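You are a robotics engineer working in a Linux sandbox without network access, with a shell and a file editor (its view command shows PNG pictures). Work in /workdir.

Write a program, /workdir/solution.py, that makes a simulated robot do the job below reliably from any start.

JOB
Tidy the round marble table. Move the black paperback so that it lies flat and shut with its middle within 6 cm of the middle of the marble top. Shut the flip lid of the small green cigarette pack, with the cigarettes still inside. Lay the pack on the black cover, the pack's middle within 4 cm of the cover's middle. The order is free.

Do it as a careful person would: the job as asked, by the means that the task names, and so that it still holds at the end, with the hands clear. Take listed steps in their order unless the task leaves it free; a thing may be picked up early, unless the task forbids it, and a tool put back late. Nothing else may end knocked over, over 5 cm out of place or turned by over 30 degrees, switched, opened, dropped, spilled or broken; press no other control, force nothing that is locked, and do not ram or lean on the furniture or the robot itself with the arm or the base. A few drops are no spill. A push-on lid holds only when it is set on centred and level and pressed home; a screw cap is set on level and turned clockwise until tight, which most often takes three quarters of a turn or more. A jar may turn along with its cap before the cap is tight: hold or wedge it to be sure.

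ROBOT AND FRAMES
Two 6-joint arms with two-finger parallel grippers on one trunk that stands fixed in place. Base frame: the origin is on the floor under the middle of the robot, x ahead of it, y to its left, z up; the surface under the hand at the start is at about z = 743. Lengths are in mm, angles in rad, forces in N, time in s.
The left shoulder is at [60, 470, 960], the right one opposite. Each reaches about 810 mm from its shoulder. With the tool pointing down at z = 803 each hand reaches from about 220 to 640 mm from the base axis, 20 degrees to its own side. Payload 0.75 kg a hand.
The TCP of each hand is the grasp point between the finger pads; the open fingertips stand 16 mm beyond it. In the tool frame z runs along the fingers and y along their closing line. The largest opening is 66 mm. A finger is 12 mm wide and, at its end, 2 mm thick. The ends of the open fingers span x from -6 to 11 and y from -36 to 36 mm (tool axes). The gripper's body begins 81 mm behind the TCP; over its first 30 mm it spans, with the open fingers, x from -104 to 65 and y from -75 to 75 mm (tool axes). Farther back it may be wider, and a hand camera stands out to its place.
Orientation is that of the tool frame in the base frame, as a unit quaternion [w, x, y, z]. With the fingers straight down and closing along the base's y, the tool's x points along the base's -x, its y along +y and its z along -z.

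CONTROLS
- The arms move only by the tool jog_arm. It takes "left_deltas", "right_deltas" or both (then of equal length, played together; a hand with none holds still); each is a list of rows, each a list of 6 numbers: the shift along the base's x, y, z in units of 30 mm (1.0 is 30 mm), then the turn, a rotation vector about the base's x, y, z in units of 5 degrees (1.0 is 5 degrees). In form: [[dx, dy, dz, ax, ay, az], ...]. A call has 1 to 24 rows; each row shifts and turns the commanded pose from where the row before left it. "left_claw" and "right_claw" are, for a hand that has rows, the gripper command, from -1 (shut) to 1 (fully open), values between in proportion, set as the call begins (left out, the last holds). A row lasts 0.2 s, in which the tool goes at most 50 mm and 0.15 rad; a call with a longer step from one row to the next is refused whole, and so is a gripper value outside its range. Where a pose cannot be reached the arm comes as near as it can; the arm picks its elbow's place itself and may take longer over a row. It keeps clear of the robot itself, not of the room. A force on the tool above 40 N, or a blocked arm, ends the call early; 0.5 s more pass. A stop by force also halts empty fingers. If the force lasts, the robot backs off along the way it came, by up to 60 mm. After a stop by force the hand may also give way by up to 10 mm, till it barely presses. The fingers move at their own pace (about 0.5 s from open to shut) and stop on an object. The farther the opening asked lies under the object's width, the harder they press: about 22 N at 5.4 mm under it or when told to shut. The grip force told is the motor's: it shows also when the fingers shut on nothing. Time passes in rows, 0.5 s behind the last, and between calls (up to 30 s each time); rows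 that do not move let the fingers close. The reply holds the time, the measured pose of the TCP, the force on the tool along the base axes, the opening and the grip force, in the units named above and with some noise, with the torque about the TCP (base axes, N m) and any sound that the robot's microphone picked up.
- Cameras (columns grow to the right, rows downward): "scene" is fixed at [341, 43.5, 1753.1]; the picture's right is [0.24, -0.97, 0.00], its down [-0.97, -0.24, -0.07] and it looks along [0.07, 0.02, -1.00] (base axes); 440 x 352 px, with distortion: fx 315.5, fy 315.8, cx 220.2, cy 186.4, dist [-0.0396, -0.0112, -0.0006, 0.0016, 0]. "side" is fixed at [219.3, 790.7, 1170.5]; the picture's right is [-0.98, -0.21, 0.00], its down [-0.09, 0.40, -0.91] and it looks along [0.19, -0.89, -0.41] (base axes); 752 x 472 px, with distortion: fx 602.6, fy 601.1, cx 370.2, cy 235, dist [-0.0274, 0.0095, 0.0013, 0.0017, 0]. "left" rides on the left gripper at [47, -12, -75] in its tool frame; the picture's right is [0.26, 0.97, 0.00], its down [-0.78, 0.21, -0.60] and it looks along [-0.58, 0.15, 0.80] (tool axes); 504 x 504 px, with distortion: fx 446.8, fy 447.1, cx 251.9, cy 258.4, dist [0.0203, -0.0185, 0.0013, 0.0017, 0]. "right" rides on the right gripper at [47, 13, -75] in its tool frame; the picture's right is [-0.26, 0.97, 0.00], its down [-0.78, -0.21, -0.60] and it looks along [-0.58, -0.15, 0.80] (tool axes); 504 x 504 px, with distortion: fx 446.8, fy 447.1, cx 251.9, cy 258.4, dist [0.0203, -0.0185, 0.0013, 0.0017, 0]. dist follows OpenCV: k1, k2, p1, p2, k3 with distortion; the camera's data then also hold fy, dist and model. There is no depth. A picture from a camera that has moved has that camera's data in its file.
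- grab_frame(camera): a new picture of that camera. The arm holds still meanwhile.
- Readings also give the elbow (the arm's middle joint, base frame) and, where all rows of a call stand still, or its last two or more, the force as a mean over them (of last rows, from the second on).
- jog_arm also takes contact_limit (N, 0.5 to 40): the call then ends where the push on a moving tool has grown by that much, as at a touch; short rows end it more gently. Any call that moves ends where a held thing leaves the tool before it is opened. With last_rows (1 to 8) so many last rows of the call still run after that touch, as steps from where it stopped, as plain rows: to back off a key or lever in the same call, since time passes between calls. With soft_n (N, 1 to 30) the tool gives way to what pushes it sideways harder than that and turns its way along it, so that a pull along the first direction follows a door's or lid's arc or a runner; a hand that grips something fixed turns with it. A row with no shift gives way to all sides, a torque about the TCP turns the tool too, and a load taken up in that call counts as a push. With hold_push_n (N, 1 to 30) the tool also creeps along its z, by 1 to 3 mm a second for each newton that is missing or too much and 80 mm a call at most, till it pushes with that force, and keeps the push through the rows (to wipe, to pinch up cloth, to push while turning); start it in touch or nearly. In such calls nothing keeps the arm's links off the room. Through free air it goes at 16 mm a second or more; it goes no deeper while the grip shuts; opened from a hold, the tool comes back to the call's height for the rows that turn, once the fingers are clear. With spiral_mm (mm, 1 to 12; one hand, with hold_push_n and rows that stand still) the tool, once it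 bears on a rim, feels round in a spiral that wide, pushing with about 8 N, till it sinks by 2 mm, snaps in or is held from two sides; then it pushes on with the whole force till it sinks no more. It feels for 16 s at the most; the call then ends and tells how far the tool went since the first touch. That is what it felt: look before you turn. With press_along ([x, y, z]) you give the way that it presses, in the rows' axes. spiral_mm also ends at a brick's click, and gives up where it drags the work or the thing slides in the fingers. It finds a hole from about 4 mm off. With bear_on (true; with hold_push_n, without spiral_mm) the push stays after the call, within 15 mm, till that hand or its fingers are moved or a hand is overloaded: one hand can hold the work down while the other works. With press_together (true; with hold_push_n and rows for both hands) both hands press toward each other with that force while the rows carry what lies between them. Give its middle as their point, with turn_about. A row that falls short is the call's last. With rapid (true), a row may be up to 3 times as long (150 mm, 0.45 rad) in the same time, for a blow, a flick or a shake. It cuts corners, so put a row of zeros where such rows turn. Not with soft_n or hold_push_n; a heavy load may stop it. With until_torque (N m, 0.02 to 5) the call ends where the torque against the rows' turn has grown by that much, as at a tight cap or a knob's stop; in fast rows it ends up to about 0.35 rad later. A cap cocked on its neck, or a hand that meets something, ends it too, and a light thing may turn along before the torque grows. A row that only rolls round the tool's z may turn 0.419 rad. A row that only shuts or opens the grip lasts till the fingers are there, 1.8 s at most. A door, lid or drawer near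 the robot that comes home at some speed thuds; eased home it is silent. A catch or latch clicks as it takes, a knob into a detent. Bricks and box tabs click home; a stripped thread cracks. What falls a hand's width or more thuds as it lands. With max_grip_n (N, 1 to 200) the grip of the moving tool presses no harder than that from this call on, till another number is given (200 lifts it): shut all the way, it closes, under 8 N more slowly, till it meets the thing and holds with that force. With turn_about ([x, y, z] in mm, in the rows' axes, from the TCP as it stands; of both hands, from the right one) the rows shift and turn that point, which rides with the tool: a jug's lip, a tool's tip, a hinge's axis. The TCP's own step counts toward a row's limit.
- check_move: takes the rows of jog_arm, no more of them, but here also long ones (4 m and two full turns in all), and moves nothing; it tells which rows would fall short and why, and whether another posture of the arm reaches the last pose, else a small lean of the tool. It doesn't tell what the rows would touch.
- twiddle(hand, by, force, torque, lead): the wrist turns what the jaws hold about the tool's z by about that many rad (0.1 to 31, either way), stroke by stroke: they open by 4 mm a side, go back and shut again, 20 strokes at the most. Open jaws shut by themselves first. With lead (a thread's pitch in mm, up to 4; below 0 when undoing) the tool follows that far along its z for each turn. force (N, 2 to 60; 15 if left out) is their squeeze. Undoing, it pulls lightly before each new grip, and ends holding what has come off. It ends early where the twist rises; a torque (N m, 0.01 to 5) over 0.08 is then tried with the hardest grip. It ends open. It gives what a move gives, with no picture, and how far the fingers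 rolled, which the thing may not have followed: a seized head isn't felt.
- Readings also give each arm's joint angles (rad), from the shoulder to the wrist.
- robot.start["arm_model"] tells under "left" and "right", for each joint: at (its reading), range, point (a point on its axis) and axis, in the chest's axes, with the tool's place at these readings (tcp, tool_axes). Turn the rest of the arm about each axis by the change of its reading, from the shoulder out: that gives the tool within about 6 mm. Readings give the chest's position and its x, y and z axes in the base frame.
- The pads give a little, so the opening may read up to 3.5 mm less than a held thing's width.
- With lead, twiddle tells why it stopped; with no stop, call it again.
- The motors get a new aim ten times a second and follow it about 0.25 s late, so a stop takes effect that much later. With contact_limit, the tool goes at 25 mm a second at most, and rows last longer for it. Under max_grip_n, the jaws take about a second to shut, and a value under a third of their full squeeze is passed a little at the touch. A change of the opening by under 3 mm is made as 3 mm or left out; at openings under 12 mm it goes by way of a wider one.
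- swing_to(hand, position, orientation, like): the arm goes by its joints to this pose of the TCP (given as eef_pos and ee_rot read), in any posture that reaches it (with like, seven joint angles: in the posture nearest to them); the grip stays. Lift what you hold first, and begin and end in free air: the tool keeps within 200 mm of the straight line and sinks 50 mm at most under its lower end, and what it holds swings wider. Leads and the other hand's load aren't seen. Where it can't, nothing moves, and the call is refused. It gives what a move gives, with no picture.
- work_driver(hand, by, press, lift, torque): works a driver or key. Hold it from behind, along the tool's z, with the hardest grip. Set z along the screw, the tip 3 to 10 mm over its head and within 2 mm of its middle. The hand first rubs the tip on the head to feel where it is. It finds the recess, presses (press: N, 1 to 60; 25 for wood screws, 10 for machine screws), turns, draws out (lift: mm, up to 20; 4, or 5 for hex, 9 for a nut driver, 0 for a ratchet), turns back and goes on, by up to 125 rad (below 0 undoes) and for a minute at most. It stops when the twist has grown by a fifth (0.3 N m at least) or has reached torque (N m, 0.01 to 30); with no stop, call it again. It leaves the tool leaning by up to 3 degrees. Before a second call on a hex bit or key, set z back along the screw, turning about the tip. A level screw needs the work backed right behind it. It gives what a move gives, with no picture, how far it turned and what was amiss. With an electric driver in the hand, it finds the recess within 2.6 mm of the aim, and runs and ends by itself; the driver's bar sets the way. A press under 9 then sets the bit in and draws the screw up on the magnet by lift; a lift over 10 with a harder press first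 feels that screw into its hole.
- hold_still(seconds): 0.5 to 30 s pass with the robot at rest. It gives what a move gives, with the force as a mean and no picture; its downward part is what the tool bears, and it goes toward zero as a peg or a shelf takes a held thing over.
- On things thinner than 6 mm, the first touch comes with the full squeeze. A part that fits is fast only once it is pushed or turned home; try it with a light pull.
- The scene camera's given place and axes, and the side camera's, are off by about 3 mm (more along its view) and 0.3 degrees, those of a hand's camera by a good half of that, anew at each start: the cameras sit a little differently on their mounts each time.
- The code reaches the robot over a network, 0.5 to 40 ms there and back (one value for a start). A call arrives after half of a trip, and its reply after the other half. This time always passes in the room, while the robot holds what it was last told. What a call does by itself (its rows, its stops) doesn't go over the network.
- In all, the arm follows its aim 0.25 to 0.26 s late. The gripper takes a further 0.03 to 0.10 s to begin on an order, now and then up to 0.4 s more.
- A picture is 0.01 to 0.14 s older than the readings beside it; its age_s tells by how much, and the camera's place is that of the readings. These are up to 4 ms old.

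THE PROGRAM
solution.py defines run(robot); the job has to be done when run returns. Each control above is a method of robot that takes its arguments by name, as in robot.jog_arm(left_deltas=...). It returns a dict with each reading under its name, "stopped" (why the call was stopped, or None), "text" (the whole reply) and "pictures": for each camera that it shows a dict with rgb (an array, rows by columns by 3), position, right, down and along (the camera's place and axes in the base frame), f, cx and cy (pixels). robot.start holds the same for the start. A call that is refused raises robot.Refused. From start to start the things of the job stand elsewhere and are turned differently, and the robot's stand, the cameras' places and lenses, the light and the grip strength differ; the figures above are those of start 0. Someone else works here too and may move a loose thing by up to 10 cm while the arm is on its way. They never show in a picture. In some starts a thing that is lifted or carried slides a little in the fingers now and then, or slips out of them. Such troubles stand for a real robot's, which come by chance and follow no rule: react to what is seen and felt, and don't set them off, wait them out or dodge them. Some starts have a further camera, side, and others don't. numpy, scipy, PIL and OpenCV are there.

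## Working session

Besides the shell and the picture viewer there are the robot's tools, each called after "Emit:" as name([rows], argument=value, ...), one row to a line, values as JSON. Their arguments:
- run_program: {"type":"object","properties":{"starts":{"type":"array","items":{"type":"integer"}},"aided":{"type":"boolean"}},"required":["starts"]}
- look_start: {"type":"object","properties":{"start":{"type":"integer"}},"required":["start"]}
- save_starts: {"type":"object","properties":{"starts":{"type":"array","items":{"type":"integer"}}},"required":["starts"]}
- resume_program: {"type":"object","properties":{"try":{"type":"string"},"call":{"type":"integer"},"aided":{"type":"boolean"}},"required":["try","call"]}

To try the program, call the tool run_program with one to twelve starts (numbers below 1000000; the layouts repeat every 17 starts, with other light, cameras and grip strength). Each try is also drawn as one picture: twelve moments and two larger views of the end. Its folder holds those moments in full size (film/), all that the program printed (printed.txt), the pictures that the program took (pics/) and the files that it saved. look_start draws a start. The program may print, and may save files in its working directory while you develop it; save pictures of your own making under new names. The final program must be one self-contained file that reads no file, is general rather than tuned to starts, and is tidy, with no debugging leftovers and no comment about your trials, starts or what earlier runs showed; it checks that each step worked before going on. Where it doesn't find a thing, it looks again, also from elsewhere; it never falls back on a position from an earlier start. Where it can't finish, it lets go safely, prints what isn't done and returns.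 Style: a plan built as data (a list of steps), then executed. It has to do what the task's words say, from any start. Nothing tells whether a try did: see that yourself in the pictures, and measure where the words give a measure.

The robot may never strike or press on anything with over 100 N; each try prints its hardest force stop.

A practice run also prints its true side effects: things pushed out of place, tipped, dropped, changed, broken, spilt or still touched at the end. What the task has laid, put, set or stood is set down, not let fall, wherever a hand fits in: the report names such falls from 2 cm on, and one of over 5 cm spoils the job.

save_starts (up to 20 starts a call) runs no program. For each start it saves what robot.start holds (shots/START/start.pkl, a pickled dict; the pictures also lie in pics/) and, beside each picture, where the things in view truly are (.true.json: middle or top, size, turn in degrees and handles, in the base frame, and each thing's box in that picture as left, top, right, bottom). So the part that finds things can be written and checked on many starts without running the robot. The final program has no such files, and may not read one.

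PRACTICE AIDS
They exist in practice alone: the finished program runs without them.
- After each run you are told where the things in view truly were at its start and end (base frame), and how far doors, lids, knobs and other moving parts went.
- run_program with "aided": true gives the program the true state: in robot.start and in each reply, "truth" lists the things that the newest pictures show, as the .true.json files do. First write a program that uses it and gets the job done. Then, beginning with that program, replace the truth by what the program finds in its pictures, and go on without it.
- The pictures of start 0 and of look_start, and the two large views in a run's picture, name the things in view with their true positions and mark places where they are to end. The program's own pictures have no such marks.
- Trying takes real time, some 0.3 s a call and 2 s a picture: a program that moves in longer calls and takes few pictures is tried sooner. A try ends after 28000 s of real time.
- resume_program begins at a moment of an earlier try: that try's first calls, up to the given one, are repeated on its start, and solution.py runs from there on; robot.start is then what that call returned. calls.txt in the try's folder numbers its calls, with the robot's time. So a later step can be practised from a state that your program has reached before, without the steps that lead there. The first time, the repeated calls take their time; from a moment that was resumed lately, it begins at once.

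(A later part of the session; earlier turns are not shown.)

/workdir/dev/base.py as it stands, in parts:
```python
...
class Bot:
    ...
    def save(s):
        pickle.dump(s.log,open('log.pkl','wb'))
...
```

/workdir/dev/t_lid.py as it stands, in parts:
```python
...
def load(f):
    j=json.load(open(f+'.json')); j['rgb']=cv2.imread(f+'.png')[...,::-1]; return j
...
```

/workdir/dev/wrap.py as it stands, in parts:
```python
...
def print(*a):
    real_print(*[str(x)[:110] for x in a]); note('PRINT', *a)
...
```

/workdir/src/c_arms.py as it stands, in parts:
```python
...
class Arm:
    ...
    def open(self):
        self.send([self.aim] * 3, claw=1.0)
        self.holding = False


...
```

```bash
cd /workdir && ls runs/017_start100 runs/017_start109 && cat runs/017_start109/printed.txt && ls shots | tr '\n' ' ' && python3 - <<'E'
import glob,json
for s in sorted(glob.glob('shots/*'),key=lambda s:int(s.split('/')[1]) if s.split('/')[1].isdigit() else -1):
    fs=glob.glob(s+'/**/*scene*.true.json',recursive=True)
    if not fs: continue
    d=json.load(open(fs[0]))
    if s.endswith('/0'): print(json.dumps(d)[:900])
    things=d if isinstance(d,list) else d.get('things',d)
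    out=[]
    for t in things:
        if t.get('name') in('black paperback book','round marble top','cigarette pack'):
            out.append((t['name'][:9],t.get('middle',t.get('top')),t.get('turn',t.get('turn_deg'))))
    print(s,out)
E
```

```text
runs/017_start100:
calls.txt
film
film.png
pics
printed.txt
solution.py

runs/017_start109:
calls.txt
film
film.png
pics
printed.txt
solution.py
Setback: the book is not where it should be
The job is done.
0 1 10 11 12 13 14 15 16 2 20 21 22 23 24 25 26 27 28 29 3 30 31 32 33 34 35 36 37 38 39 4 5 6 7 8 9 {"time_s": 0.0, "things": [{"name": "black paperback book", "centre": [451.0, 223.0, 748.0], "size": [140.0, 232.0, 10.0], "yaw": -46.0, "tilt": 0, "foot_top_z": [743.0, 753.0]}, {"name": "round marble top", "top": [572.0, 13.0, 743.0], "size": [490.0, 490.0], "yaw": 45.0}, {"name": "cigarette pack lid", "centre": [322.0, -11.0, 752.0], "handles": [[317.0, -6.0, 759.0]], "moves": "turns", "axis": [-0.71, -0.71, 0.0], "pivot": [332.0, -21.0, 755.0], "now": 98.9, "shut_open": [0.0, 150.0], "box": [230, 211, 243, 227]}, {"name": "cigarette pack", "centre": [359.0, -48.0, 759.0], "size": [46.0, 76.0, 21.0], "yaw": 45.0, "tilt": 9, "foot_top_z": [743.0, 776.0], "box": [236, 198, 265, 224]}, {"name": "cigarette", "centre": [344.0, -57.0, 755.0], "size": [7.0, 83.0, 8.0], "yaw": 45.0, "tilt": 9, "foot_top_z": [744.0, 765.0]}, {"name": "cover of the black paperback book", "centre": [451.0, 223.0
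shots/0 [('black pap', None, None), ('round mar', [572.0, 13.0, 743.0], None), ('cigarette', None, None)]
shots/1 [('black pap', None, None), ('round mar', [572.0, 13.0, 743.0], None), ('cigarette', None, None)]
shots/2 [('black pap', None, None), ('round mar', [572.0, 84.0, 743.0], None), ('cigarette', None, None)]
shots/3 [('black pap', None, None), ('round mar', [572.0, 13.0, 743.0], None), ('cigarette', None, None)]
shots/4 [('black pap', None, None), ('round mar', [572.0, 84.0, 743.0], None), ('cigarette', None, None)]
shots/5 [('black pap', None, None), ('round mar', [572.0, 13.0, 743.0], None), ('cigarette', None, None)]
shots/6 [('black pap', None, None), ('round mar', [572.0, 13.0, 743.0], None), ('cigarette', None, None)]
shots/7 [('black pap', None, None), ('round mar', [537.0, 49.0, 743.0], None), ('cigarette', None, None)]
shots/8 [('black pap', None, None), ('round mar', [572.0, 13.0, 743.0], None), ('cigarette', None, None)]
shots/9 [('black pap', None, None), ('round mar', [572.0, 13.0, 743.0], None), ('cigarette', None, None)]
shots/10 [('black pap', None, None), ('round mar', [572.0, 13.0, 743.0], None), ('cigarette', None, None)]
shots/11 [('black pap', None, None), ('round mar', [572.0, 84.0, 743.0], None), ('cigarette', None, None)]
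shots/12 [('black pap', None, None), ('round mar', [572.0, 13.0, 743.0], None), ('cigarette', None, None)]
shots/13 [('black pap', None, None), ('round mar', [572.0, 13.0, 743.0], None), ('cigarette', None, None)]
shots/14 [('black pap', None, None), ('round mar', [572.0, 13.0, 743.0], None), ('cigarette', None, None)]
shots/15 [('black pap', None, None), ('round mar', [572.0, 13.0, 743.0], None), ('cigarette', None, None)]
shots/16 [('black pap', None, None), ('round mar', [607.0, 49.0, 743.0], None), ('cigarette', None, None)]
shots/20 [('black pap', None, None), ('round mar', [572.0, 13.0, 743.0], None), ('cigarette', None, None)]
shots/21 [('black pap', None, None), ('round mar', [572.0, 84.0, 743.0], None), ('cigarette', None, None)]
shots/22 [('black pap', None, None), ('round mar', [572.0, 13.0, 743.0], None), ('cigarette', None, None)]
shots/23 [('black pap', None, None), ('round mar', [572.0, 13.0, 743.0], None), ('cigarette', None, None)]
shots/24 [('black pap', None, None), ('round mar', [537.0, 49.0, 743.0], None), ('cigarette', None, None)]
shots/25 [('black pap', None, None), ('round mar', [572.0, 13.0, 743.0], None), ('cigarette', None, None)]
shots/26 [('black pap', None, None), ('round mar', [572.0, 13.0, 743.0], None), ('cigarette', None, None)]
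shots/27 [('black pap', None, None), ('round mar', [572.0, 13.0, 743.0], None), ('cigarette', None, None)]
shots/28 [('black pap', None, None), ('round mar', [572.0, 84.0, 743.0], None), ('cigarette', None, None)]
shots/29 [('black pap', None, None), ('round mar', [572.0, 13.0, 743.0], None), ('cigarette', None, None)]
shots/30 [('black pap', None, None), ('round mar', [572.0, 13.0, 743.0], None), ('cigarette', None, None)]
shots/31 [('black pap', None, None), ('round mar', [572.0, 13.0, 743.0], None), ('cigarette', None, None)]
shots/32 [('black pap', None, None), ('round mar', [572.0, 13.0, 743.0], None), ('cigarette', None, None)]
shots/33 [('black pap', None, None), ('round mar', [607.0, 49.0, 743.0], None), ('cigarette', None, None)]
shots/34 [('black pap', None, None), ('round mar', [572.0, 13.0, 743.0], None), ('cigarette', None, None)]
shots/35 [('black pap', None, None), ('round mar', [572.0, 13.0, 743.0], None), ('cigarette', None, None)]
shots/36 [('black pap', None, None), ('round mar', [572.0, 84.0, 743.0], None), ('cigarette', None, None)]
shots/37 [('black pap', None, None), ('round mar', [572.0, 13.0, 743.0], None), ('cigarette', None, None)]
shots/38 [('black pap', None, None), ('round mar', [572.0, 84.0, 743.0], None), ('cigarette', None, None)]
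shots/39 [('black pap', None, None), ('round mar', [572.0, 13.0, 743.0], None), ('cigarette', None, None)]
```

View /workdir/runs/017_start109/film.png

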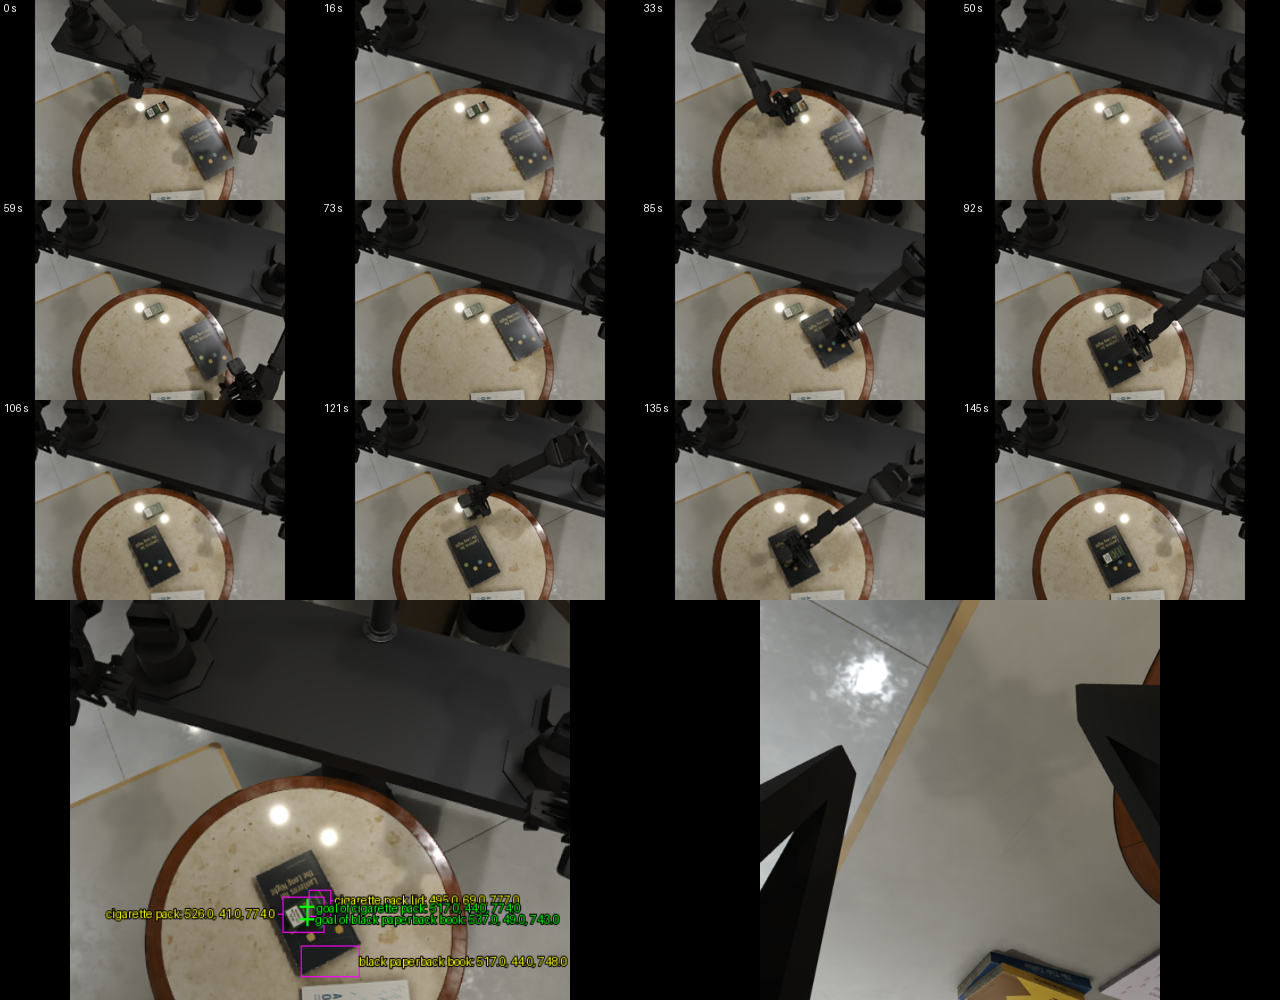

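Emit:
run_program(starts=[112,113,114,115,116,4021,17777,90210,123457,314159,654321,999983], aided=false)

```text
start 112: the program ran to its end; ended at 137 s after 92 calls; force stops 0; side effects: none; picture: runs/018_start112/film.png
truly, at the start (base frame, mm): black paperback book middle [451.0, 223.0, 748.0], turned -46.0 degrees; round marble top top [572.0, 13.0, 743.0], turned 45.0 degrees; cigarette pack lid middle [322.0, -11.0, 752.0], turned to 98.9 degrees (shut 0.0, open 150.0); cigarette pack middle [359.0, -48.0, 759.0], turned 45.0 degrees; cigarette middle [362.0, -39.0, 755.0], turned 45.0 degrees; cigarette middle [368.0, -33.0, 755.0], turned 45.0 degrees; cover of the black paperback book middle [451.0, 223.0, 763.0], turned to -0.0 degrees (shut 0.0, open 180.0); front half of the black paperback book middle [451.0, 223.0, 758.0], turned to -0.0 degrees (shut 0.0, open 180.0); cover of the white paperback book middle [729.0, 175.0, 754.0], turned to -0.0 degrees (shut 0.0, open 180.0); front half of the white paperback book middle [729.0, 175.0, 751.0], turned to -0.0 degrees (shut 0.0, open 180.0); white paperback book middle [729.0, 175.0, 746.0], turned 22.0 degrees
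truly, at the end (base frame, mm): black paperback book middle [557.0, 16.0, 748.0], turned -43.0 degrees; round marble top top [572.0, 13.0, 743.0], turned 45.0 degrees; cigarette pack lid middle [535.0, 40.0, 777.0], turned to -0.0 degrees (shut 0.0, open 150.0); cigarette pack middle [567.0, 13.0, 774.0], turned 51.0 degrees
truly, parts that move: cigarette pack lid turns from 0 (shut) to 150 (open) degrees: 98.9 at the start, -0 to 98.9 on the way, -0 at the end; cover of the black paperback book turns from 0 (shut) to 180 (open) degrees: -0 at the start, -0 to -0 on the way, -0 at the end; front half of the black paperback book turns from 0 (shut) to 180 (open) degrees: -0 at the start, -0 to -0 on the way, -0 at the end; cover of the white paperback book turns from 0 (shut) to 180 (open) degrees: -0 at the start, -0 to -0 on the way, -0 at the end; front half of the white paperback book turns from 0 (shut) to 180 (open) degrees: -0 at the start, -0 to -0 on the way, -0 at the end
The job is done.

start 113: the program ran to its end; ended at 134 s after 90 calls; force stops 0; side effects: none; picture: runs/018_start113/film.png
truly, at the start (base frame, mm): black paperback book middle [451.0, 294.0, 748.0], turned -46.0 degrees; round marble top top [572.0, 84.0, 743.0], turned 45.0 degrees; cigarette pack lid middle [323.0, 59.0, 752.0], turned to 98.9 degrees (shut 0.0, open 150.0); cigarette pack middle [359.0, 22.0, 759.0], turned 45.0 degrees; cigarette middle [344.0, 14.0, 755.0], turned 45.0 degrees; cigarette middle [350.0, 20.0, 755.0], turned 45.0 degrees; cigarette middle [356.0, 26.0, 755.0], turned 45.0 degrees; cigarette middle [362.0, 32.0, 755.0], turned 45.0 degrees; cigarette middle [368.0, 38.0, 755.0], turned 45.0 degrees; cover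 of the black paperback book middle [451.0, 294.0, 763.0], turned to -0.0 degrees (shut 0.0, open 180.0); front half of the black paperback book middle [451.0, 294.0, 758.0], turned to -0.0 degrees (shut 0.0, open 180.0)
truly, at the end (base frame, mm): black paperback book middle [556.0, 81.0, 748.0], turned -46.0 degrees; round marble top top [572.0, 84.0, 743.0], turned 45.0 degrees; cigarette pack lid middle [531.0, 102.0, 777.0], turned to -0.0 degrees (shut 0.0, open 150.0); cigarette pack middle [564.0, 76.0, 774.0], turned 51.0 degrees
truly, parts that move: cigarette pack lid turns from 0 (shut) to 150 (open) degrees: 98.9 at the start, -0 to 98.9 on the way, -0 at the end; cover of the black paperback book turns from 0 (shut) to 180 (open) degrees: -0 at the start, -0 to -0 on the way, -0 at the end; front half of the black paperback book turns from 0 (shut) to 180 (open) degrees: -0 at the start, -0 to -0 on the way, -0 at the end; cover of the white paperback book turns from 0 (shut) to 180 (open) degrees: -0 at the start, -0 to -0 on the way, -0 at the end; front half of the white paperback book turns from 0 (shut) to 180 (open) degrees: -0 at the start, -0 to -0 on the way, -0 at the end
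The job is done.

start 114: the program ran to its end; ended at 182 s after 110 calls; force stops 0; side effects: none; picture: runs/018_start114/film.png
truly, at the start (base frame, mm): black paperback book middle [451.0, 223.0, 748.0], turned -46.0 degrees; round marble top top [572.0, 13.0, 743.0], turned 45.0 degrees; cigarette pack lid middle [322.0, -11.0, 752.0], turned to 98.9 degrees (shut 0.0, open 150.0); cigarette pack middle [359.0, -48.0, 759.0], turned 45.0 degrees; cigarette middle [344.0, -57.0, 755.0], turned 45.0 degrees; cigarette middle [350.0, -51.0, 755.0], turned 45.0 degrees; cigarette middle [356.0, -45.0, 755.0], turned 45.0 degrees; cigarette middle [362.0, -39.0, 755.0], turned 45.0 degrees; cover of the black paperback book middle [451.0, 223.0, 763.0], turned to -0.0 degrees (shut 0.0, open 180.0); cigarette middle [368.0, -33.0, 755.0], turned 45.0 degrees; front half of the black paperback book middle [451.0, 223.0, 758.0], turned to -0.0 degrees (shut 0.0, open 180.0); cover of the white paperback book middle [729.0, 175.0, 754.0], turned to -0.0 degrees (shut 0.0, open 180.0); front half of the white paperback book middle [729.0, 175.0, 751.0], turned to -0.0 degrees (shut 0.0, open 180.0); white paperback book middle [729.0, 175.0, 746.0], turned 22.0 degrees
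truly, at the end (base frame, mm): black paperback book middle [553.0, 15.0, 748.0], turned -47.0 degrees; round marble top top [572.0, 13.0, 743.0], turned 45.0 degrees; cigarette pack lid middle [529.0, 34.0, 777.0], turned to -0.0 degrees (shut 0.0, open 150.0); cigarette pack middle [559.0, 4.0, 774.0], turned 45.0 degrees
truly, parts that move: cigarette pack lid turns from 0 (shut) to 150 (open) degrees: 98.9 at the start, -0 to 98.9 on the way, -0 at the end; cover of the black paperback book turns from 0 (shut) to 180 (open) degrees: -0 at the start, -0 to -0 on the way, -0 at the end; front half of the black paperback book turns from 0 (shut) to 180 (open) degrees: -0 at the start, -0 to -0 on the way, -0 at the end; cover of the white paperback book turns from 0 (shut) to 180 (open) degrees: -0 at the start, -0 to -0 on the way, -0 at the end; front half of the white paperback book turns from 0 (shut) to 180 (open) degrees: -0 at the start, -0 to -0 on the way, -0 at the end
The job is done.

start 115: the program ran to its end; ended at 140 s after 91 calls; force stops 0; side effects: none; picture: runs/018_start115/film.png
truly, at the start (base frame, mm): black paperback book middle [451.0, 223.0, 748.0], turned -46.0 degrees; round marble top top [572.0, 13.0, 743.0], turned 45.0 degrees; cigarette pack lid middle [322.0, -11.0, 752.0], turned to 98.9 degrees (shut 0.0, open 150.0); cigarette pack middle [359.0, -48.0, 759.0], turned 45.0 degrees; cover of the black paperback book middle [451.0, 223.0, 763.0], turned to -0.0 degrees (shut 0.0, open 180.0); front half of the black paperback book middle [451.0, 223.0, 758.0], turned to -0.0 degrees (shut 0.0, open 180.0); cigarette middle [344.0, -57.0, 755.0], turned 45.0 degrees; cigarette middle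 [350.0, -51.0, 755.0], turned 45.0 degrees; cigarette middle [368.0, -33.0, 755.0], turned 45.0 degrees; cover of the white paperback book middle [729.0, 175.0, 754.0], turned to -0.0 degrees (shut 0.0, open 180.0); front half of the white paperback book middle [729.0, 175.0, 751.0], turned to -0.0 degrees (shut 0.0, open 180.0); white paperback book middle [729.0, 175.0, 746.0], turned 22.0 degrees
truly, at the end (base frame, mm): black paperback book middle [561.0, 17.0, 748.0], turned -44.0 degrees; round marble top top [572.0, 13.0, 743.0], turned 45.0 degrees; cigarette pack lid middle [543.0, 40.0, 777.0], turned to -0.0 degrees (shut 0.0, open 150.0); cigarette pack middle [575.0, 14.0, 774.0], turned 51.0 degrees
truly, parts that move: cigarette pack lid turns from 0 (shut) to 150 (open) degrees: 98.9 at the start, -0 to 98.9 on the way, -0 at the end; cover of the black paperback book turns from 0 (shut) to 180 (open) degrees: -0 at the start, -0 to -0 on the way, -0 at the end; front half of the black paperback book turns from 0 (shut) to 180 (open) degrees: -0 at the start, -0 to -0 on the way, -0 at the end; cover of the white paperback book turns from 0 (shut) to 180 (open) degrees: -0 at the start, -0 to -0 on the way, -0 at the end; front half of the white paperback book turns from 0 (shut) to 180 (open) degrees: -0 at the start, -0 to -0 on the way, -0 at the end
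The job is done.

start 116: the program ran to its end; ended at 140 s after 96 calls; force stops 0; side effects: none; picture: runs/018_start116/film.png
truly, at the start (base frame, mm): black paperback book middle [451.0, 223.0, 748.0], turned -46.0 degrees; round marble top top [572.0, 13.0, 743.0], turned 45.0 degrees; cigarette pack lid middle [322.0, -11.0, 752.0], turned to 98.9 degrees (shut 0.0, open 150.0); cigarette pack middle [359.0, -48.0, 759.0], turned 45.0 degrees; cigarette middle [344.0, -57.0, 755.0], turned 45.0 degrees; cigarette middle [350.0, -51.0, 755.0], turned 45.0 degrees; cigarette middle [356.0, -45.0, 755.0], turned 45.0 degrees; cigarette middle [362.0, -39.0, 755.0], turned 45.0 degrees; cigarette middle [368.0, -33.0, 755.0], turned 45.0 degrees; cover of the black paperback book middle [451.0, 223.0, 763.0], turned to -0.0 degrees (shut 0.0, open 180.0); front half of the black paperback book middle [451.0, 223.0, 758.0], turned to -0.0 degrees (shut 0.0, open 180.0)
truly, at the end (base frame, mm): black paperback book middle [558.0, 14.0, 748.0], turned -46.0 degrees; round marble top top [572.0, 13.0, 743.0], turned 45.0 degrees; cigarette pack lid middle [533.0, 45.0, 777.0], turned to -0.0 degrees (shut 0.0, open 150.0); cigarette pack middle [564.0, 17.0, 774.0], turned 48.0 degrees
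truly, parts that move: cigarette pack lid turns from 0 (shut) to 150 (open) degrees: 98.9 at the start, -0 to 98.9 on the way, -0 at the end; cover of the black paperback book turns from 0 (shut) to 180 (open) degrees: -0 at the start, -0 to -0 on the way, -0 at the end; front half of the black paperback book turns from 0 (shut) to 180 (open) degrees: -0 at the start, -0 to -0 on the way, -0 at the end; cover of the white paperback book turns from 0 (shut) to 180 (open) degrees: -0 at the start, -0 to -0 on the way, -0 at the end; front half of the white paperback book turns from 0 (shut) to 180 (open) degrees: -0 at the start, -0 to -0 on the way, -0 at the end
The job is done.

start 4021: the program ran to its end; ended at 159 s after 97 calls; force stops 0; side effects: none; picture: runs/018_start4021/film.png
truly, at the start (base frame, mm): black paperback book middle [451.0, 223.0, 748.0], turned -46.0 degrees; round marble top top [572.0, 13.0, 743.0], turned 45.0 degrees; cigarette pack lid middle [322.0, -11.0, 752.0], turned to 98.9 degrees (shut 0.0, open 150.0); cigarette pack middle [359.0, -48.0, 759.0], turned 45.0 degrees; cover of the black paperback book middle [451.0, 223.0, 763.0], turned to -0.0 degrees (shut 0.0, open 180.0); front half of the black paperback book middle [451.0, 223.0, 758.0], turned to -0.0 degrees (shut 0.0, open 180.0); cigarette middle [344.0, -57.0, 755.0], turned 45.0 degrees; cigarette middle [350.0, -51.0, 755.0], turned 45.0 degrees; cigarette middle [356.0, -45.0, 755.0], turned 45.0 degrees; cigarette middle [362.0, -39.0, 755.0], turned 45.0 degrees; cigarette middle [368.0, -33.0, 755.0], turned 45.0 degrees; cover of the white paperback book middle [729.0, 175.0, 754.0], turned to -0.0 degrees (shut 0.0, open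 180.0); front half of the white paperback book middle [729.0, 175.0, 751.0], turned to -0.0 degrees (shut 0.0, open 180.0); white paperback book middle [729.0, 175.0, 746.0], turned 22.0 degrees
truly, at the end (base frame, mm): black paperback book middle [557.0, 17.0, 748.0], turned -44.0 degrees; round marble top top [572.0, 13.0, 743.0], turned 45.0 degrees; cigarette pack lid middle [529.0, 57.0, 777.0], turned to -0.0 degrees (shut 0.0, open 150.0); cigarette pack middle [562.0, 32.0, 774.0], turned 52.0 degrees
truly, parts that move: cigarette pack lid turns from 0 (shut) to 150 (open) degrees: 98.9 at the start, -0 to 98.9 on the way, -0 at the end; cover of the black paperback book turns from 0 (shut) to 180 (open) degrees: -0 at the start, -0 to -0 on the way, -0 at the end; front half of the black paperback book turns from 0 (shut) to 180 (open) degrees: -0 at the start, -0 to -0 on the way, -0 at the end; cover of the white paperback book turns from 0 (shut) to 180 (open) degrees: -0 at the start, -0 to -0 on the way, -0 at the end; front half of the white paperback book turns from 0 (shut) to 180 (open) degrees: -0 at the start, -0 to -0 on the way, -0 at the end
The job is done.

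start 17777: the program ran to its end; ended at 130 s after 85 calls; force stops 0; side effects: none; picture: runs/018_start17777/film.png
truly, at the start (base frame, mm): black paperback book middle [451.0, 223.0, 748.0], turned -46.0 degrees; round marble top top [572.0, 13.0, 743.0], turned 45.0 degrees; cigarette pack lid middle [322.0, -11.0, 752.0], turned to 98.9 degrees (shut 0.0, open 150.0); cigarette pack middle [359.0, -48.0, 759.0], turned 45.0 degrees; cigarette middle [344.0, -57.0, 755.0], turned 45.0 degrees; cigarette middle [350.0, -51.0, 755.0], turned 45.0 degrees; cigarette middle [356.0, -45.0, 755.0], turned 45.0 degrees; cigarette middle [362.0, -39.0, 755.0], turned 45.0 degrees; cigarette middle [368.0, -33.0, 755.0], turned 45.0 degrees; cover of the black paperback book middle [451.0, 223.0, 763.0], turned to -0.0 degrees (shut 0.0, open 180.0); front half of the black paperback book middle [451.0, 223.0, 758.0], turned to -0.0 degrees (shut 0.0, open 180.0); cover of the white paperback book middle [729.0, 175.0, 754.0], turned to -0.0 degrees (shut 0.0, open 180.0); front half of the white paperback book middle [729.0, 175.0, 751.0], turned to -0.0 degrees (shut 0.0, open 180.0); white paperback book middle [729.0, 175.0, 746.0], turned 22.0 degrees
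truly, at the end (base frame, mm): black paperback book middle [563.0, 10.0, 748.0], turned -45.0 degrees; round marble top top [572.0, 13.0, 743.0], turned 45.0 degrees; cigarette pack lid middle [540.0, 23.0, 777.0], turned to -0.0 degrees (shut 0.0, open 150.0); cigarette pack middle [570.0, -6.0, 774.0], turned 46.0 degrees
truly, parts that move: cigarette pack lid turns from 0 (shut) to 150 (open) degrees: 98.9 at the start, -0 to 98.9 on the way, -0 at the end; cover of the black paperback book turns from 0 (shut) to 180 (open) degrees: -0 at the start, -0 to -0 on the way, -0 at the end; front half of the black paperback book turns from 0 (shut) to 180 (open) degrees: -0 at the start, -0 to -0 on the way, -0 at the end; cover of the white paperback book turns from 0 (shut) to 180 (open) degrees: -0 at the start, -0 to -0 on the way, -0 at the end; front half of the white paperback book turns from 0 (shut) to 180 (open) degrees: -0 at the start, -0 to -0 on the way, -0 at the end
Setback: the book is not where it should be
The job is done.

start 90210: the program ran to its end; ended at 139 s after 95 calls; force stops 0; side effects: none; picture: runs/018_start90210/film.png
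truly, at the start (base frame, mm): black paperback book middle [451.0, 223.0, 748.0], turned -46.0 degrees; round marble top top [572.0, 13.0, 743.0], turned 45.0 degrees; cigarette pack lid middle [322.0, -11.0, 752.0], turned to 98.9 degrees (shut 0.0, open 150.0); cigarette pack middle [359.0, -48.0, 759.0], turned 45.0 degrees; cover of the black paperback book middle [451.0, 223.0, 763.0], turned to -0.0 degrees (shut 0.0, open 180.0); front half of the black paperback book middle [451.0, 223.0, 758.0], turned to -0.0 degrees (shut 0.0, open 180.0); cigarette middle [362.0, -39.0, 755.0], turned 45.0 degrees; cigarette middle [368.0, -33.0, 755.0], turned 45.0 degrees; cover of the white paperback book middle [729.0, 175.0, 754.0], turned to -0.0 degrees (shut 0.0, open 180.0); front half of the white paperback book middle [729.0, 175.0, 751.0], turned to -0.0 degrees (shut 0.0, open 180.0); white paperback book middle [729.0, 175.0, 746.0], turned 22.0 degrees
truly, at the end (base frame, mm): black paperback book middle [555.0, 11.0, 748.0], turned -47.0 degrees; round marble top top [572.0, 13.0, 743.0], turned 45.0 degrees; cigarette pack lid middle [528.0, 33.0, 777.0], turned to -0.0 degrees (shut 0.0, open 150.0); cigarette pack middle [558.0, 3.0, 774.0], turned 44.0 degrees
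truly, parts that move: cigarette pack lid turns from 0 (shut) to 150 (open) degrees: 98.9 at the start, -0 to 98.9 on the way, -0 at the end; cover of the black paperback book turns from 0 (shut) to 180 (open) degrees: -0 at the start, -0 to -0 on the way, -0 at the end; front half of the black paperback book turns from 0 (shut) to 180 (open) degrees: -0 at the start, -0 to -0 on the way, -0 at the end; cover of the white paperback book turns from 0 (shut) to 180 (open) degrees: -0 at the start, -0 to -0 on the way, -0 at the end; front half of the white paperback book turns from 0 (shut) to 180 (open) degrees: -0 at the start, -0 to -0 on the way, -0 at the end
The job is done.

start 123457: the program ran to its end; ended at 147 s after 99 calls; force stops 0; side effects: none; picture: runs/018_start123457/film.png
truly, at the start (base frame, mm): black paperback book middle [451.0, 223.0, 748.0], turned -46.0 degrees; round marble top top [572.0, 13.0, 743.0], turned 45.0 degrees; cigarette pack lid middle [322.0, -11.0, 752.0], turned to 98.9 degrees (shut 0.0, open 150.0); cigarette pack middle [359.0, -48.0, 759.0], turned 45.0 degrees; cigarette middle [344.0, -57.0, 755.0], turned 45.0 degrees; cigarette middle [350.0, -51.0, 755.0], turned 45.0 degrees; cigarette middle [356.0, -45.0, 755.0], turned 45.0 degrees; cigarette middle [362.0, -39.0, 755.0], turned 45.0 degrees; cigarette middle [368.0, -33.0, 755.0], turned 45.0 degrees; cover of the black paperback book middle [451.0, 223.0, 763.0], turned to -0.0 degrees (shut 0.0, open 180.0); front half of the black paperback book middle [451.0, 223.0, 758.0], turned to -0.0 degrees (shut 0.0, open 180.0); cover of the white paperback book middle [729.0, 175.0, 754.0], turned to -0.0 degrees (shut 0.0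, open 180.0); front half of the white paperback book middle [729.0, 175.0, 751.0], turned to -0.0 degrees (shut 0.0, open 180.0); white paperback book middle [729.0, 175.0, 746.0], turned 22.0 degrees
truly, at the end (base frame, mm): black paperback book middle [556.0, 8.0, 748.0], turned -46.0 degrees; round marble top top [572.0, 13.0, 743.0], turned 45.0 degrees; cigarette pack lid middle [531.0, 35.0, 777.0], turned to -0.0 degrees (shut 0.0, open 150.0); cigarette pack middle [561.0, 7.0, 774.0], turned 48.0 degrees
truly, parts that move: cigarette pack lid turns from 0 (shut) to 150 (open) degrees: 98.9 at the start, -0 to 98.9 on the way, -0 at the end; cover of the black paperback book turns from 0 (shut) to 180 (open) degrees: -0 at the start, -0 to -0 on the way, -0 at the end; front half of the black paperback book turns from 0 (shut) to 180 (open) degrees: -0 at the start, -0 to -0 on the way, -0 at the end; cover of the white paperback book turns from 0 (shut) to 180 (open) degrees: -0 at the start, -0 to -0 on the way, -0 at the end; front half of the white paperback book turns from 0 (shut) to 180 (open) degrees: -0 at the start, -0 to -0 on the way, -0 at the end
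The job is done.

start 314159: the program ran to its end; ended at 151 s after 94 calls; force stops 0; side effects: none; picture: runs/018_start314159/film.png
truly, at the start (base frame, mm): black paperback book middle [486.0, 258.0, 748.0], turned -46.0 degrees; round marble top top [607.0, 49.0, 743.0], turned 45.0 degrees; cigarette pack lid middle [358.0, 24.0, 752.0], turned to 98.9 degrees (shut 0.0, open 150.0); cigarette pack middle [395.0, -13.0, 759.0], turned 45.0 degrees; cigarette middle [379.0, -21.0, 755.0], turned 45.0 degrees; cover of the black paperback book middle [486.0, 258.0, 763.0], turned to -0.0 degrees (shut 0.0, open 180.0); front half of the black paperback book middle [486.0, 258.0, 758.0], turned to -0.0 degrees (shut 0.0, open 180.0); cover of the white paperback book middle [764.0, 211.0, 754.0], turned to -0.0 degrees (shut 0.0, open 180.0); front half of the white paperback book middle [764.0, 211.0, 751.0], turned to -0.0 degrees (shut 0.0, open 180.0); white paperback book middle [764.0, 211.0, 746.0], turned 22.0 degrees
truly, at the end (base frame, mm): black paperback book middle [583.0, 49.0, 748.0], turned -44.0 degrees; round marble top top [607.0, 49.0, 743.0], turned 45.0 degrees; cigarette pack lid middle [553.0, 66.0, 777.0], turned to -0.0 degrees (shut 0.0, open 150.0); cigarette pack middle [586.0, 41.0, 774.0], turned 53.0 degrees
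truly, parts that move: cigarette pack lid turns from 0 (shut) to 150 (open) degrees: 98.9 at the start, -0 to 98.9 on the way, -0 at the end; cover of the black paperback book turns from 0 (shut) to 180 (open) degrees: -0 at the start, -0 to -0 on the way, -0 at the end; front half of the black paperback book turns from 0 (shut) to 180 (open) degrees: -0 at the start, -0 to -0 on the way, -0 at the end; cover of the white paperback book turns from 0 (shut) to 180 (open) degrees: -0 at the start, -0 to -0 on the way, -0 at the end; front half of the white paperback book turns from 0 (shut) to 180 (open) degrees: -0 at the start, -0 to -0 on the way, -0 at the end
The job is done.

start 654321: the program ran to its end; ended at 144 s after 97 calls; force stops 0; side effects: none; picture: runs/018_start654321/film.png
truly, at the start (base frame, mm): black paperback book middle [451.0, 223.0, 748.0], turned -46.0 degrees; round marble top top [572.0, 13.0, 743.0], turned 45.0 degrees; cigarette pack lid middle [322.0, -11.0, 752.0], turned to 98.9 degrees (shut 0.0, open 150.0); cigarette pack middle [359.0, -48.0, 759.0], turned 45.0 degrees; cigarette middle [344.0, -57.0, 755.0], turned 45.0 degrees; cigarette middle [350.0, -51.0, 755.0], turned 45.0 degrees; cigarette middle [356.0, -45.0, 755.0], turned 45.0 degrees; cigarette middle [362.0, -39.0, 755.0], turned 45.0 degrees; cigarette middle [368.0, -33.0, 755.0], turned 45.0 degrees; cover of the black paperback book middle [451.0, 223.0, 763.0], turned to -0.0 degrees (shut 0.0, open 180.0); front half of the black paperback book middle [451.0, 223.0, 758.0], turned to -0.0 degrees (shut 0.0, open 180.0); cover of the white paperback book middle [729.0, 175.0, 754.0], turned to -0.0 degrees (shut 0.0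, open 180.0); front half of the white paperback book middle [729.0, 175.0, 751.0], turned to -0.0 degrees (shut 0.0, open 180.0); white paperback book middle [729.0, 175.0, 746.0], turned 22.0 degrees
truly, at the end (base frame, mm): black paperback book middle [555.0, 8.0, 748.0], turned -46.0 degrees; round marble top top [572.0, 13.0, 743.0], turned 45.0 degrees; cigarette pack lid middle [526.0, 24.0, 777.0], turned to -0.0 degrees (shut 0.0, open 150.0); cigarette pack middle [555.0, -6.0, 774.0], turned 44.0 degrees
truly, parts that move: cigarette pack lid turns from 0 (shut) to 150 (open) degrees: 98.9 at the start, -0 to 98.9 on the way, -0 at the end; cover of the black paperback book turns from 0 (shut) to 180 (open) degrees: -0 at the start, -0 to -0 on the way, -0 at the end; front half of the black paperback book turns from 0 (shut) to 180 (open) degrees: -0 at the start, -0 to -0 on the way, -0 at the end; cover of the white paperback book turns from 0 (shut) to 180 (open) degrees: -0 at the start, -0 to -0 on the way, -0 at the end; front half of the white paperback book turns from 0 (shut) to 180 (open) degrees: -0 at the start, -0 to -0 on the way, -0 at the end
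The job is done.

start 999983: the program ran to its end; ended at 140 s after 92 calls; force stops 0; side effects: none; picture: runs/018_start999983/film.png
truly, at the start (base frame, mm): black paperback book middle [451.0, 223.0, 748.0], turned -46.0 degrees; round marble top top [572.0, 13.0, 743.0], turned 45.0 degrees; cigarette pack lid middle [322.0, -11.0, 752.0], turned to 98.9 degrees (shut 0.0, open 150.0); cigarette pack middle [359.0, -48.0, 759.0], turned 45.0 degrees; cigarette middle [344.0, -57.0, 755.0], turned 45.0 degrees; cigarette middle [350.0, -51.0, 755.0], turned 45.0 degrees; cigarette middle [356.0, -45.0, 755.0], turned 45.0 degrees; cigarette middle [362.0, -39.0, 755.0], turned 45.0 degrees; cigarette middle [368.0, -33.0, 755.0], turned 45.0 degrees; cover of the black paperback book middle [451.0, 223.0, 763.0], turned to -0.0 degrees (shut 0.0, open 180.0); front half of the black paperback book middle [451.0, 223.0, 758.0], turned to -0.0 degrees (shut 0.0, open 180.0)
truly, at the end (base frame, mm): black paperback book middle [558.0, 12.0, 748.0], turned -44.0 degrees; round marble top top [572.0, 13.0, 743.0], turned 45.0 degrees; cigarette pack lid middle [537.0, 46.0, 777.0], turned to -0.0 degrees (shut 0.0, open 150.0); cigarette pack middle [569.0, 20.0, 774.0], turned 52.0 degrees
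truly, parts that move: cigarette pack lid turns from 0 (shut) to 150 (open) degrees: 98.9 at the start, 0 to 98.9 on the way, -0 at the end; cover of the black paperback book turns from 0 (shut) to 180 (open) degrees: -0 at the start, -0 to -0 on the way, -0 at the end; front half of the black paperback book turns from 0 (shut) to 180 (open) degrees: -0 at the start, -0 to -0 on the way, -0 at the end; cover of the white paperback book turns from 0 (shut) to 180 (open) degrees: -0 at the start, -0 to -0 on the way, -0 at the end; front half of the white paperback book turns from 0 (shut) to 180 (open) degrees: -0 at the start, -0 to -0 on the way, -0 at the end
The job is done.
```

```bash
cd /workdir && python3 - <<'E'
import numpy as np
# start: marble, book, pack (true end positions as reported)
d={100:(572,13,558,20,569,16),101:(607,49,594,45,603,42),102:(572,13,555,9,560,1),103:(572,13,554,8,563,15),
104:(572,84,556,79,558,80),105:(572,13,555,10,555,-2),106:(572,84,558,81,561,63),107:(572,13,556,15,556,7),
108:(572,13,558,15,563,11),109:(537,49,517,44,526,41),110:(572,13,552,8,563,0),111:(572,13,557,18,562,21),
112:(572,13,557,16,567,13),113:(572,84,556,81,564,76),114:(572,13,553,15,559,4),115:(572,13,561,17,575,14),
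116:(572,13,558,14,564,17),4021:(572,13,557,17,562,32),17777:(572,13,563,10,570,-6),90210:(572,13,555,11,558,3),
123457:(572,13,556,8,561,7),314159:(607,49,583,49,586,41),654321:(572,13,555,8,555,-6),999983:(572,13,558,12,569,20)}
a=np.array(list(d.values()),float)
b=np.linalg.norm(a[:,2:4]-a[:,:2],axis=1); p=np.linalg.norm(a[:,4:]-a[:,2:4],axis=1)
print('book off',b.min().round(1),b.max().round(1),'pack off',p.min().round(1),p.max().round(1), 'layouts',len({s%17 for s in d}))
import glob,os
from PIL import Image,ImageDraw
runs=sorted(glob.glob('runs/017_*'))+sorted(glob.glob('runs/018_*'))
M=Image.new('RGB',(6*252,4*252))
for i,r in enumerate(runs):
    f=sorted(glob.glob(r+'/pics/*left.png')+glob.glob(r+'/pics/*right.png'))[-1]
    im=Image.open(f).convert('RGB').resize((252,252),Image.LANCZOS)
    ImageDraw.Draw(im).text((4,4),r.split('start')[1],fill=(255,255,0))
    M.paste(im,(i%6*252,i//6*252))
M.save('dev/final_closeups.png')
E
head -5 runs/018_start114/calls.txt | cut -c1-200; grep -il "thud\|stopped\|click" runs/01[78]_*/calls.txt | head; for r in runs/01[78]_*; do cmp -s $r/solution.py solution.py || echo differs $r; done; grep -H . runs/01[78]_*/printed.txt | grep -v "job is done"
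```

```text
book off 9.5 24.0 pack off 2.2 18.2 layouts 17
1 2.6 s jog_arm
2 5.5 s jog_arm
3 5.6 s grab_frame
4 9.0 s grab_frame
5 12.9 s jog_arm
runs/017_start109/printed.txt:Setback: the book is not where it should be
runs/018_start17777/printed.txt:Setback: the book is not where it should be
```

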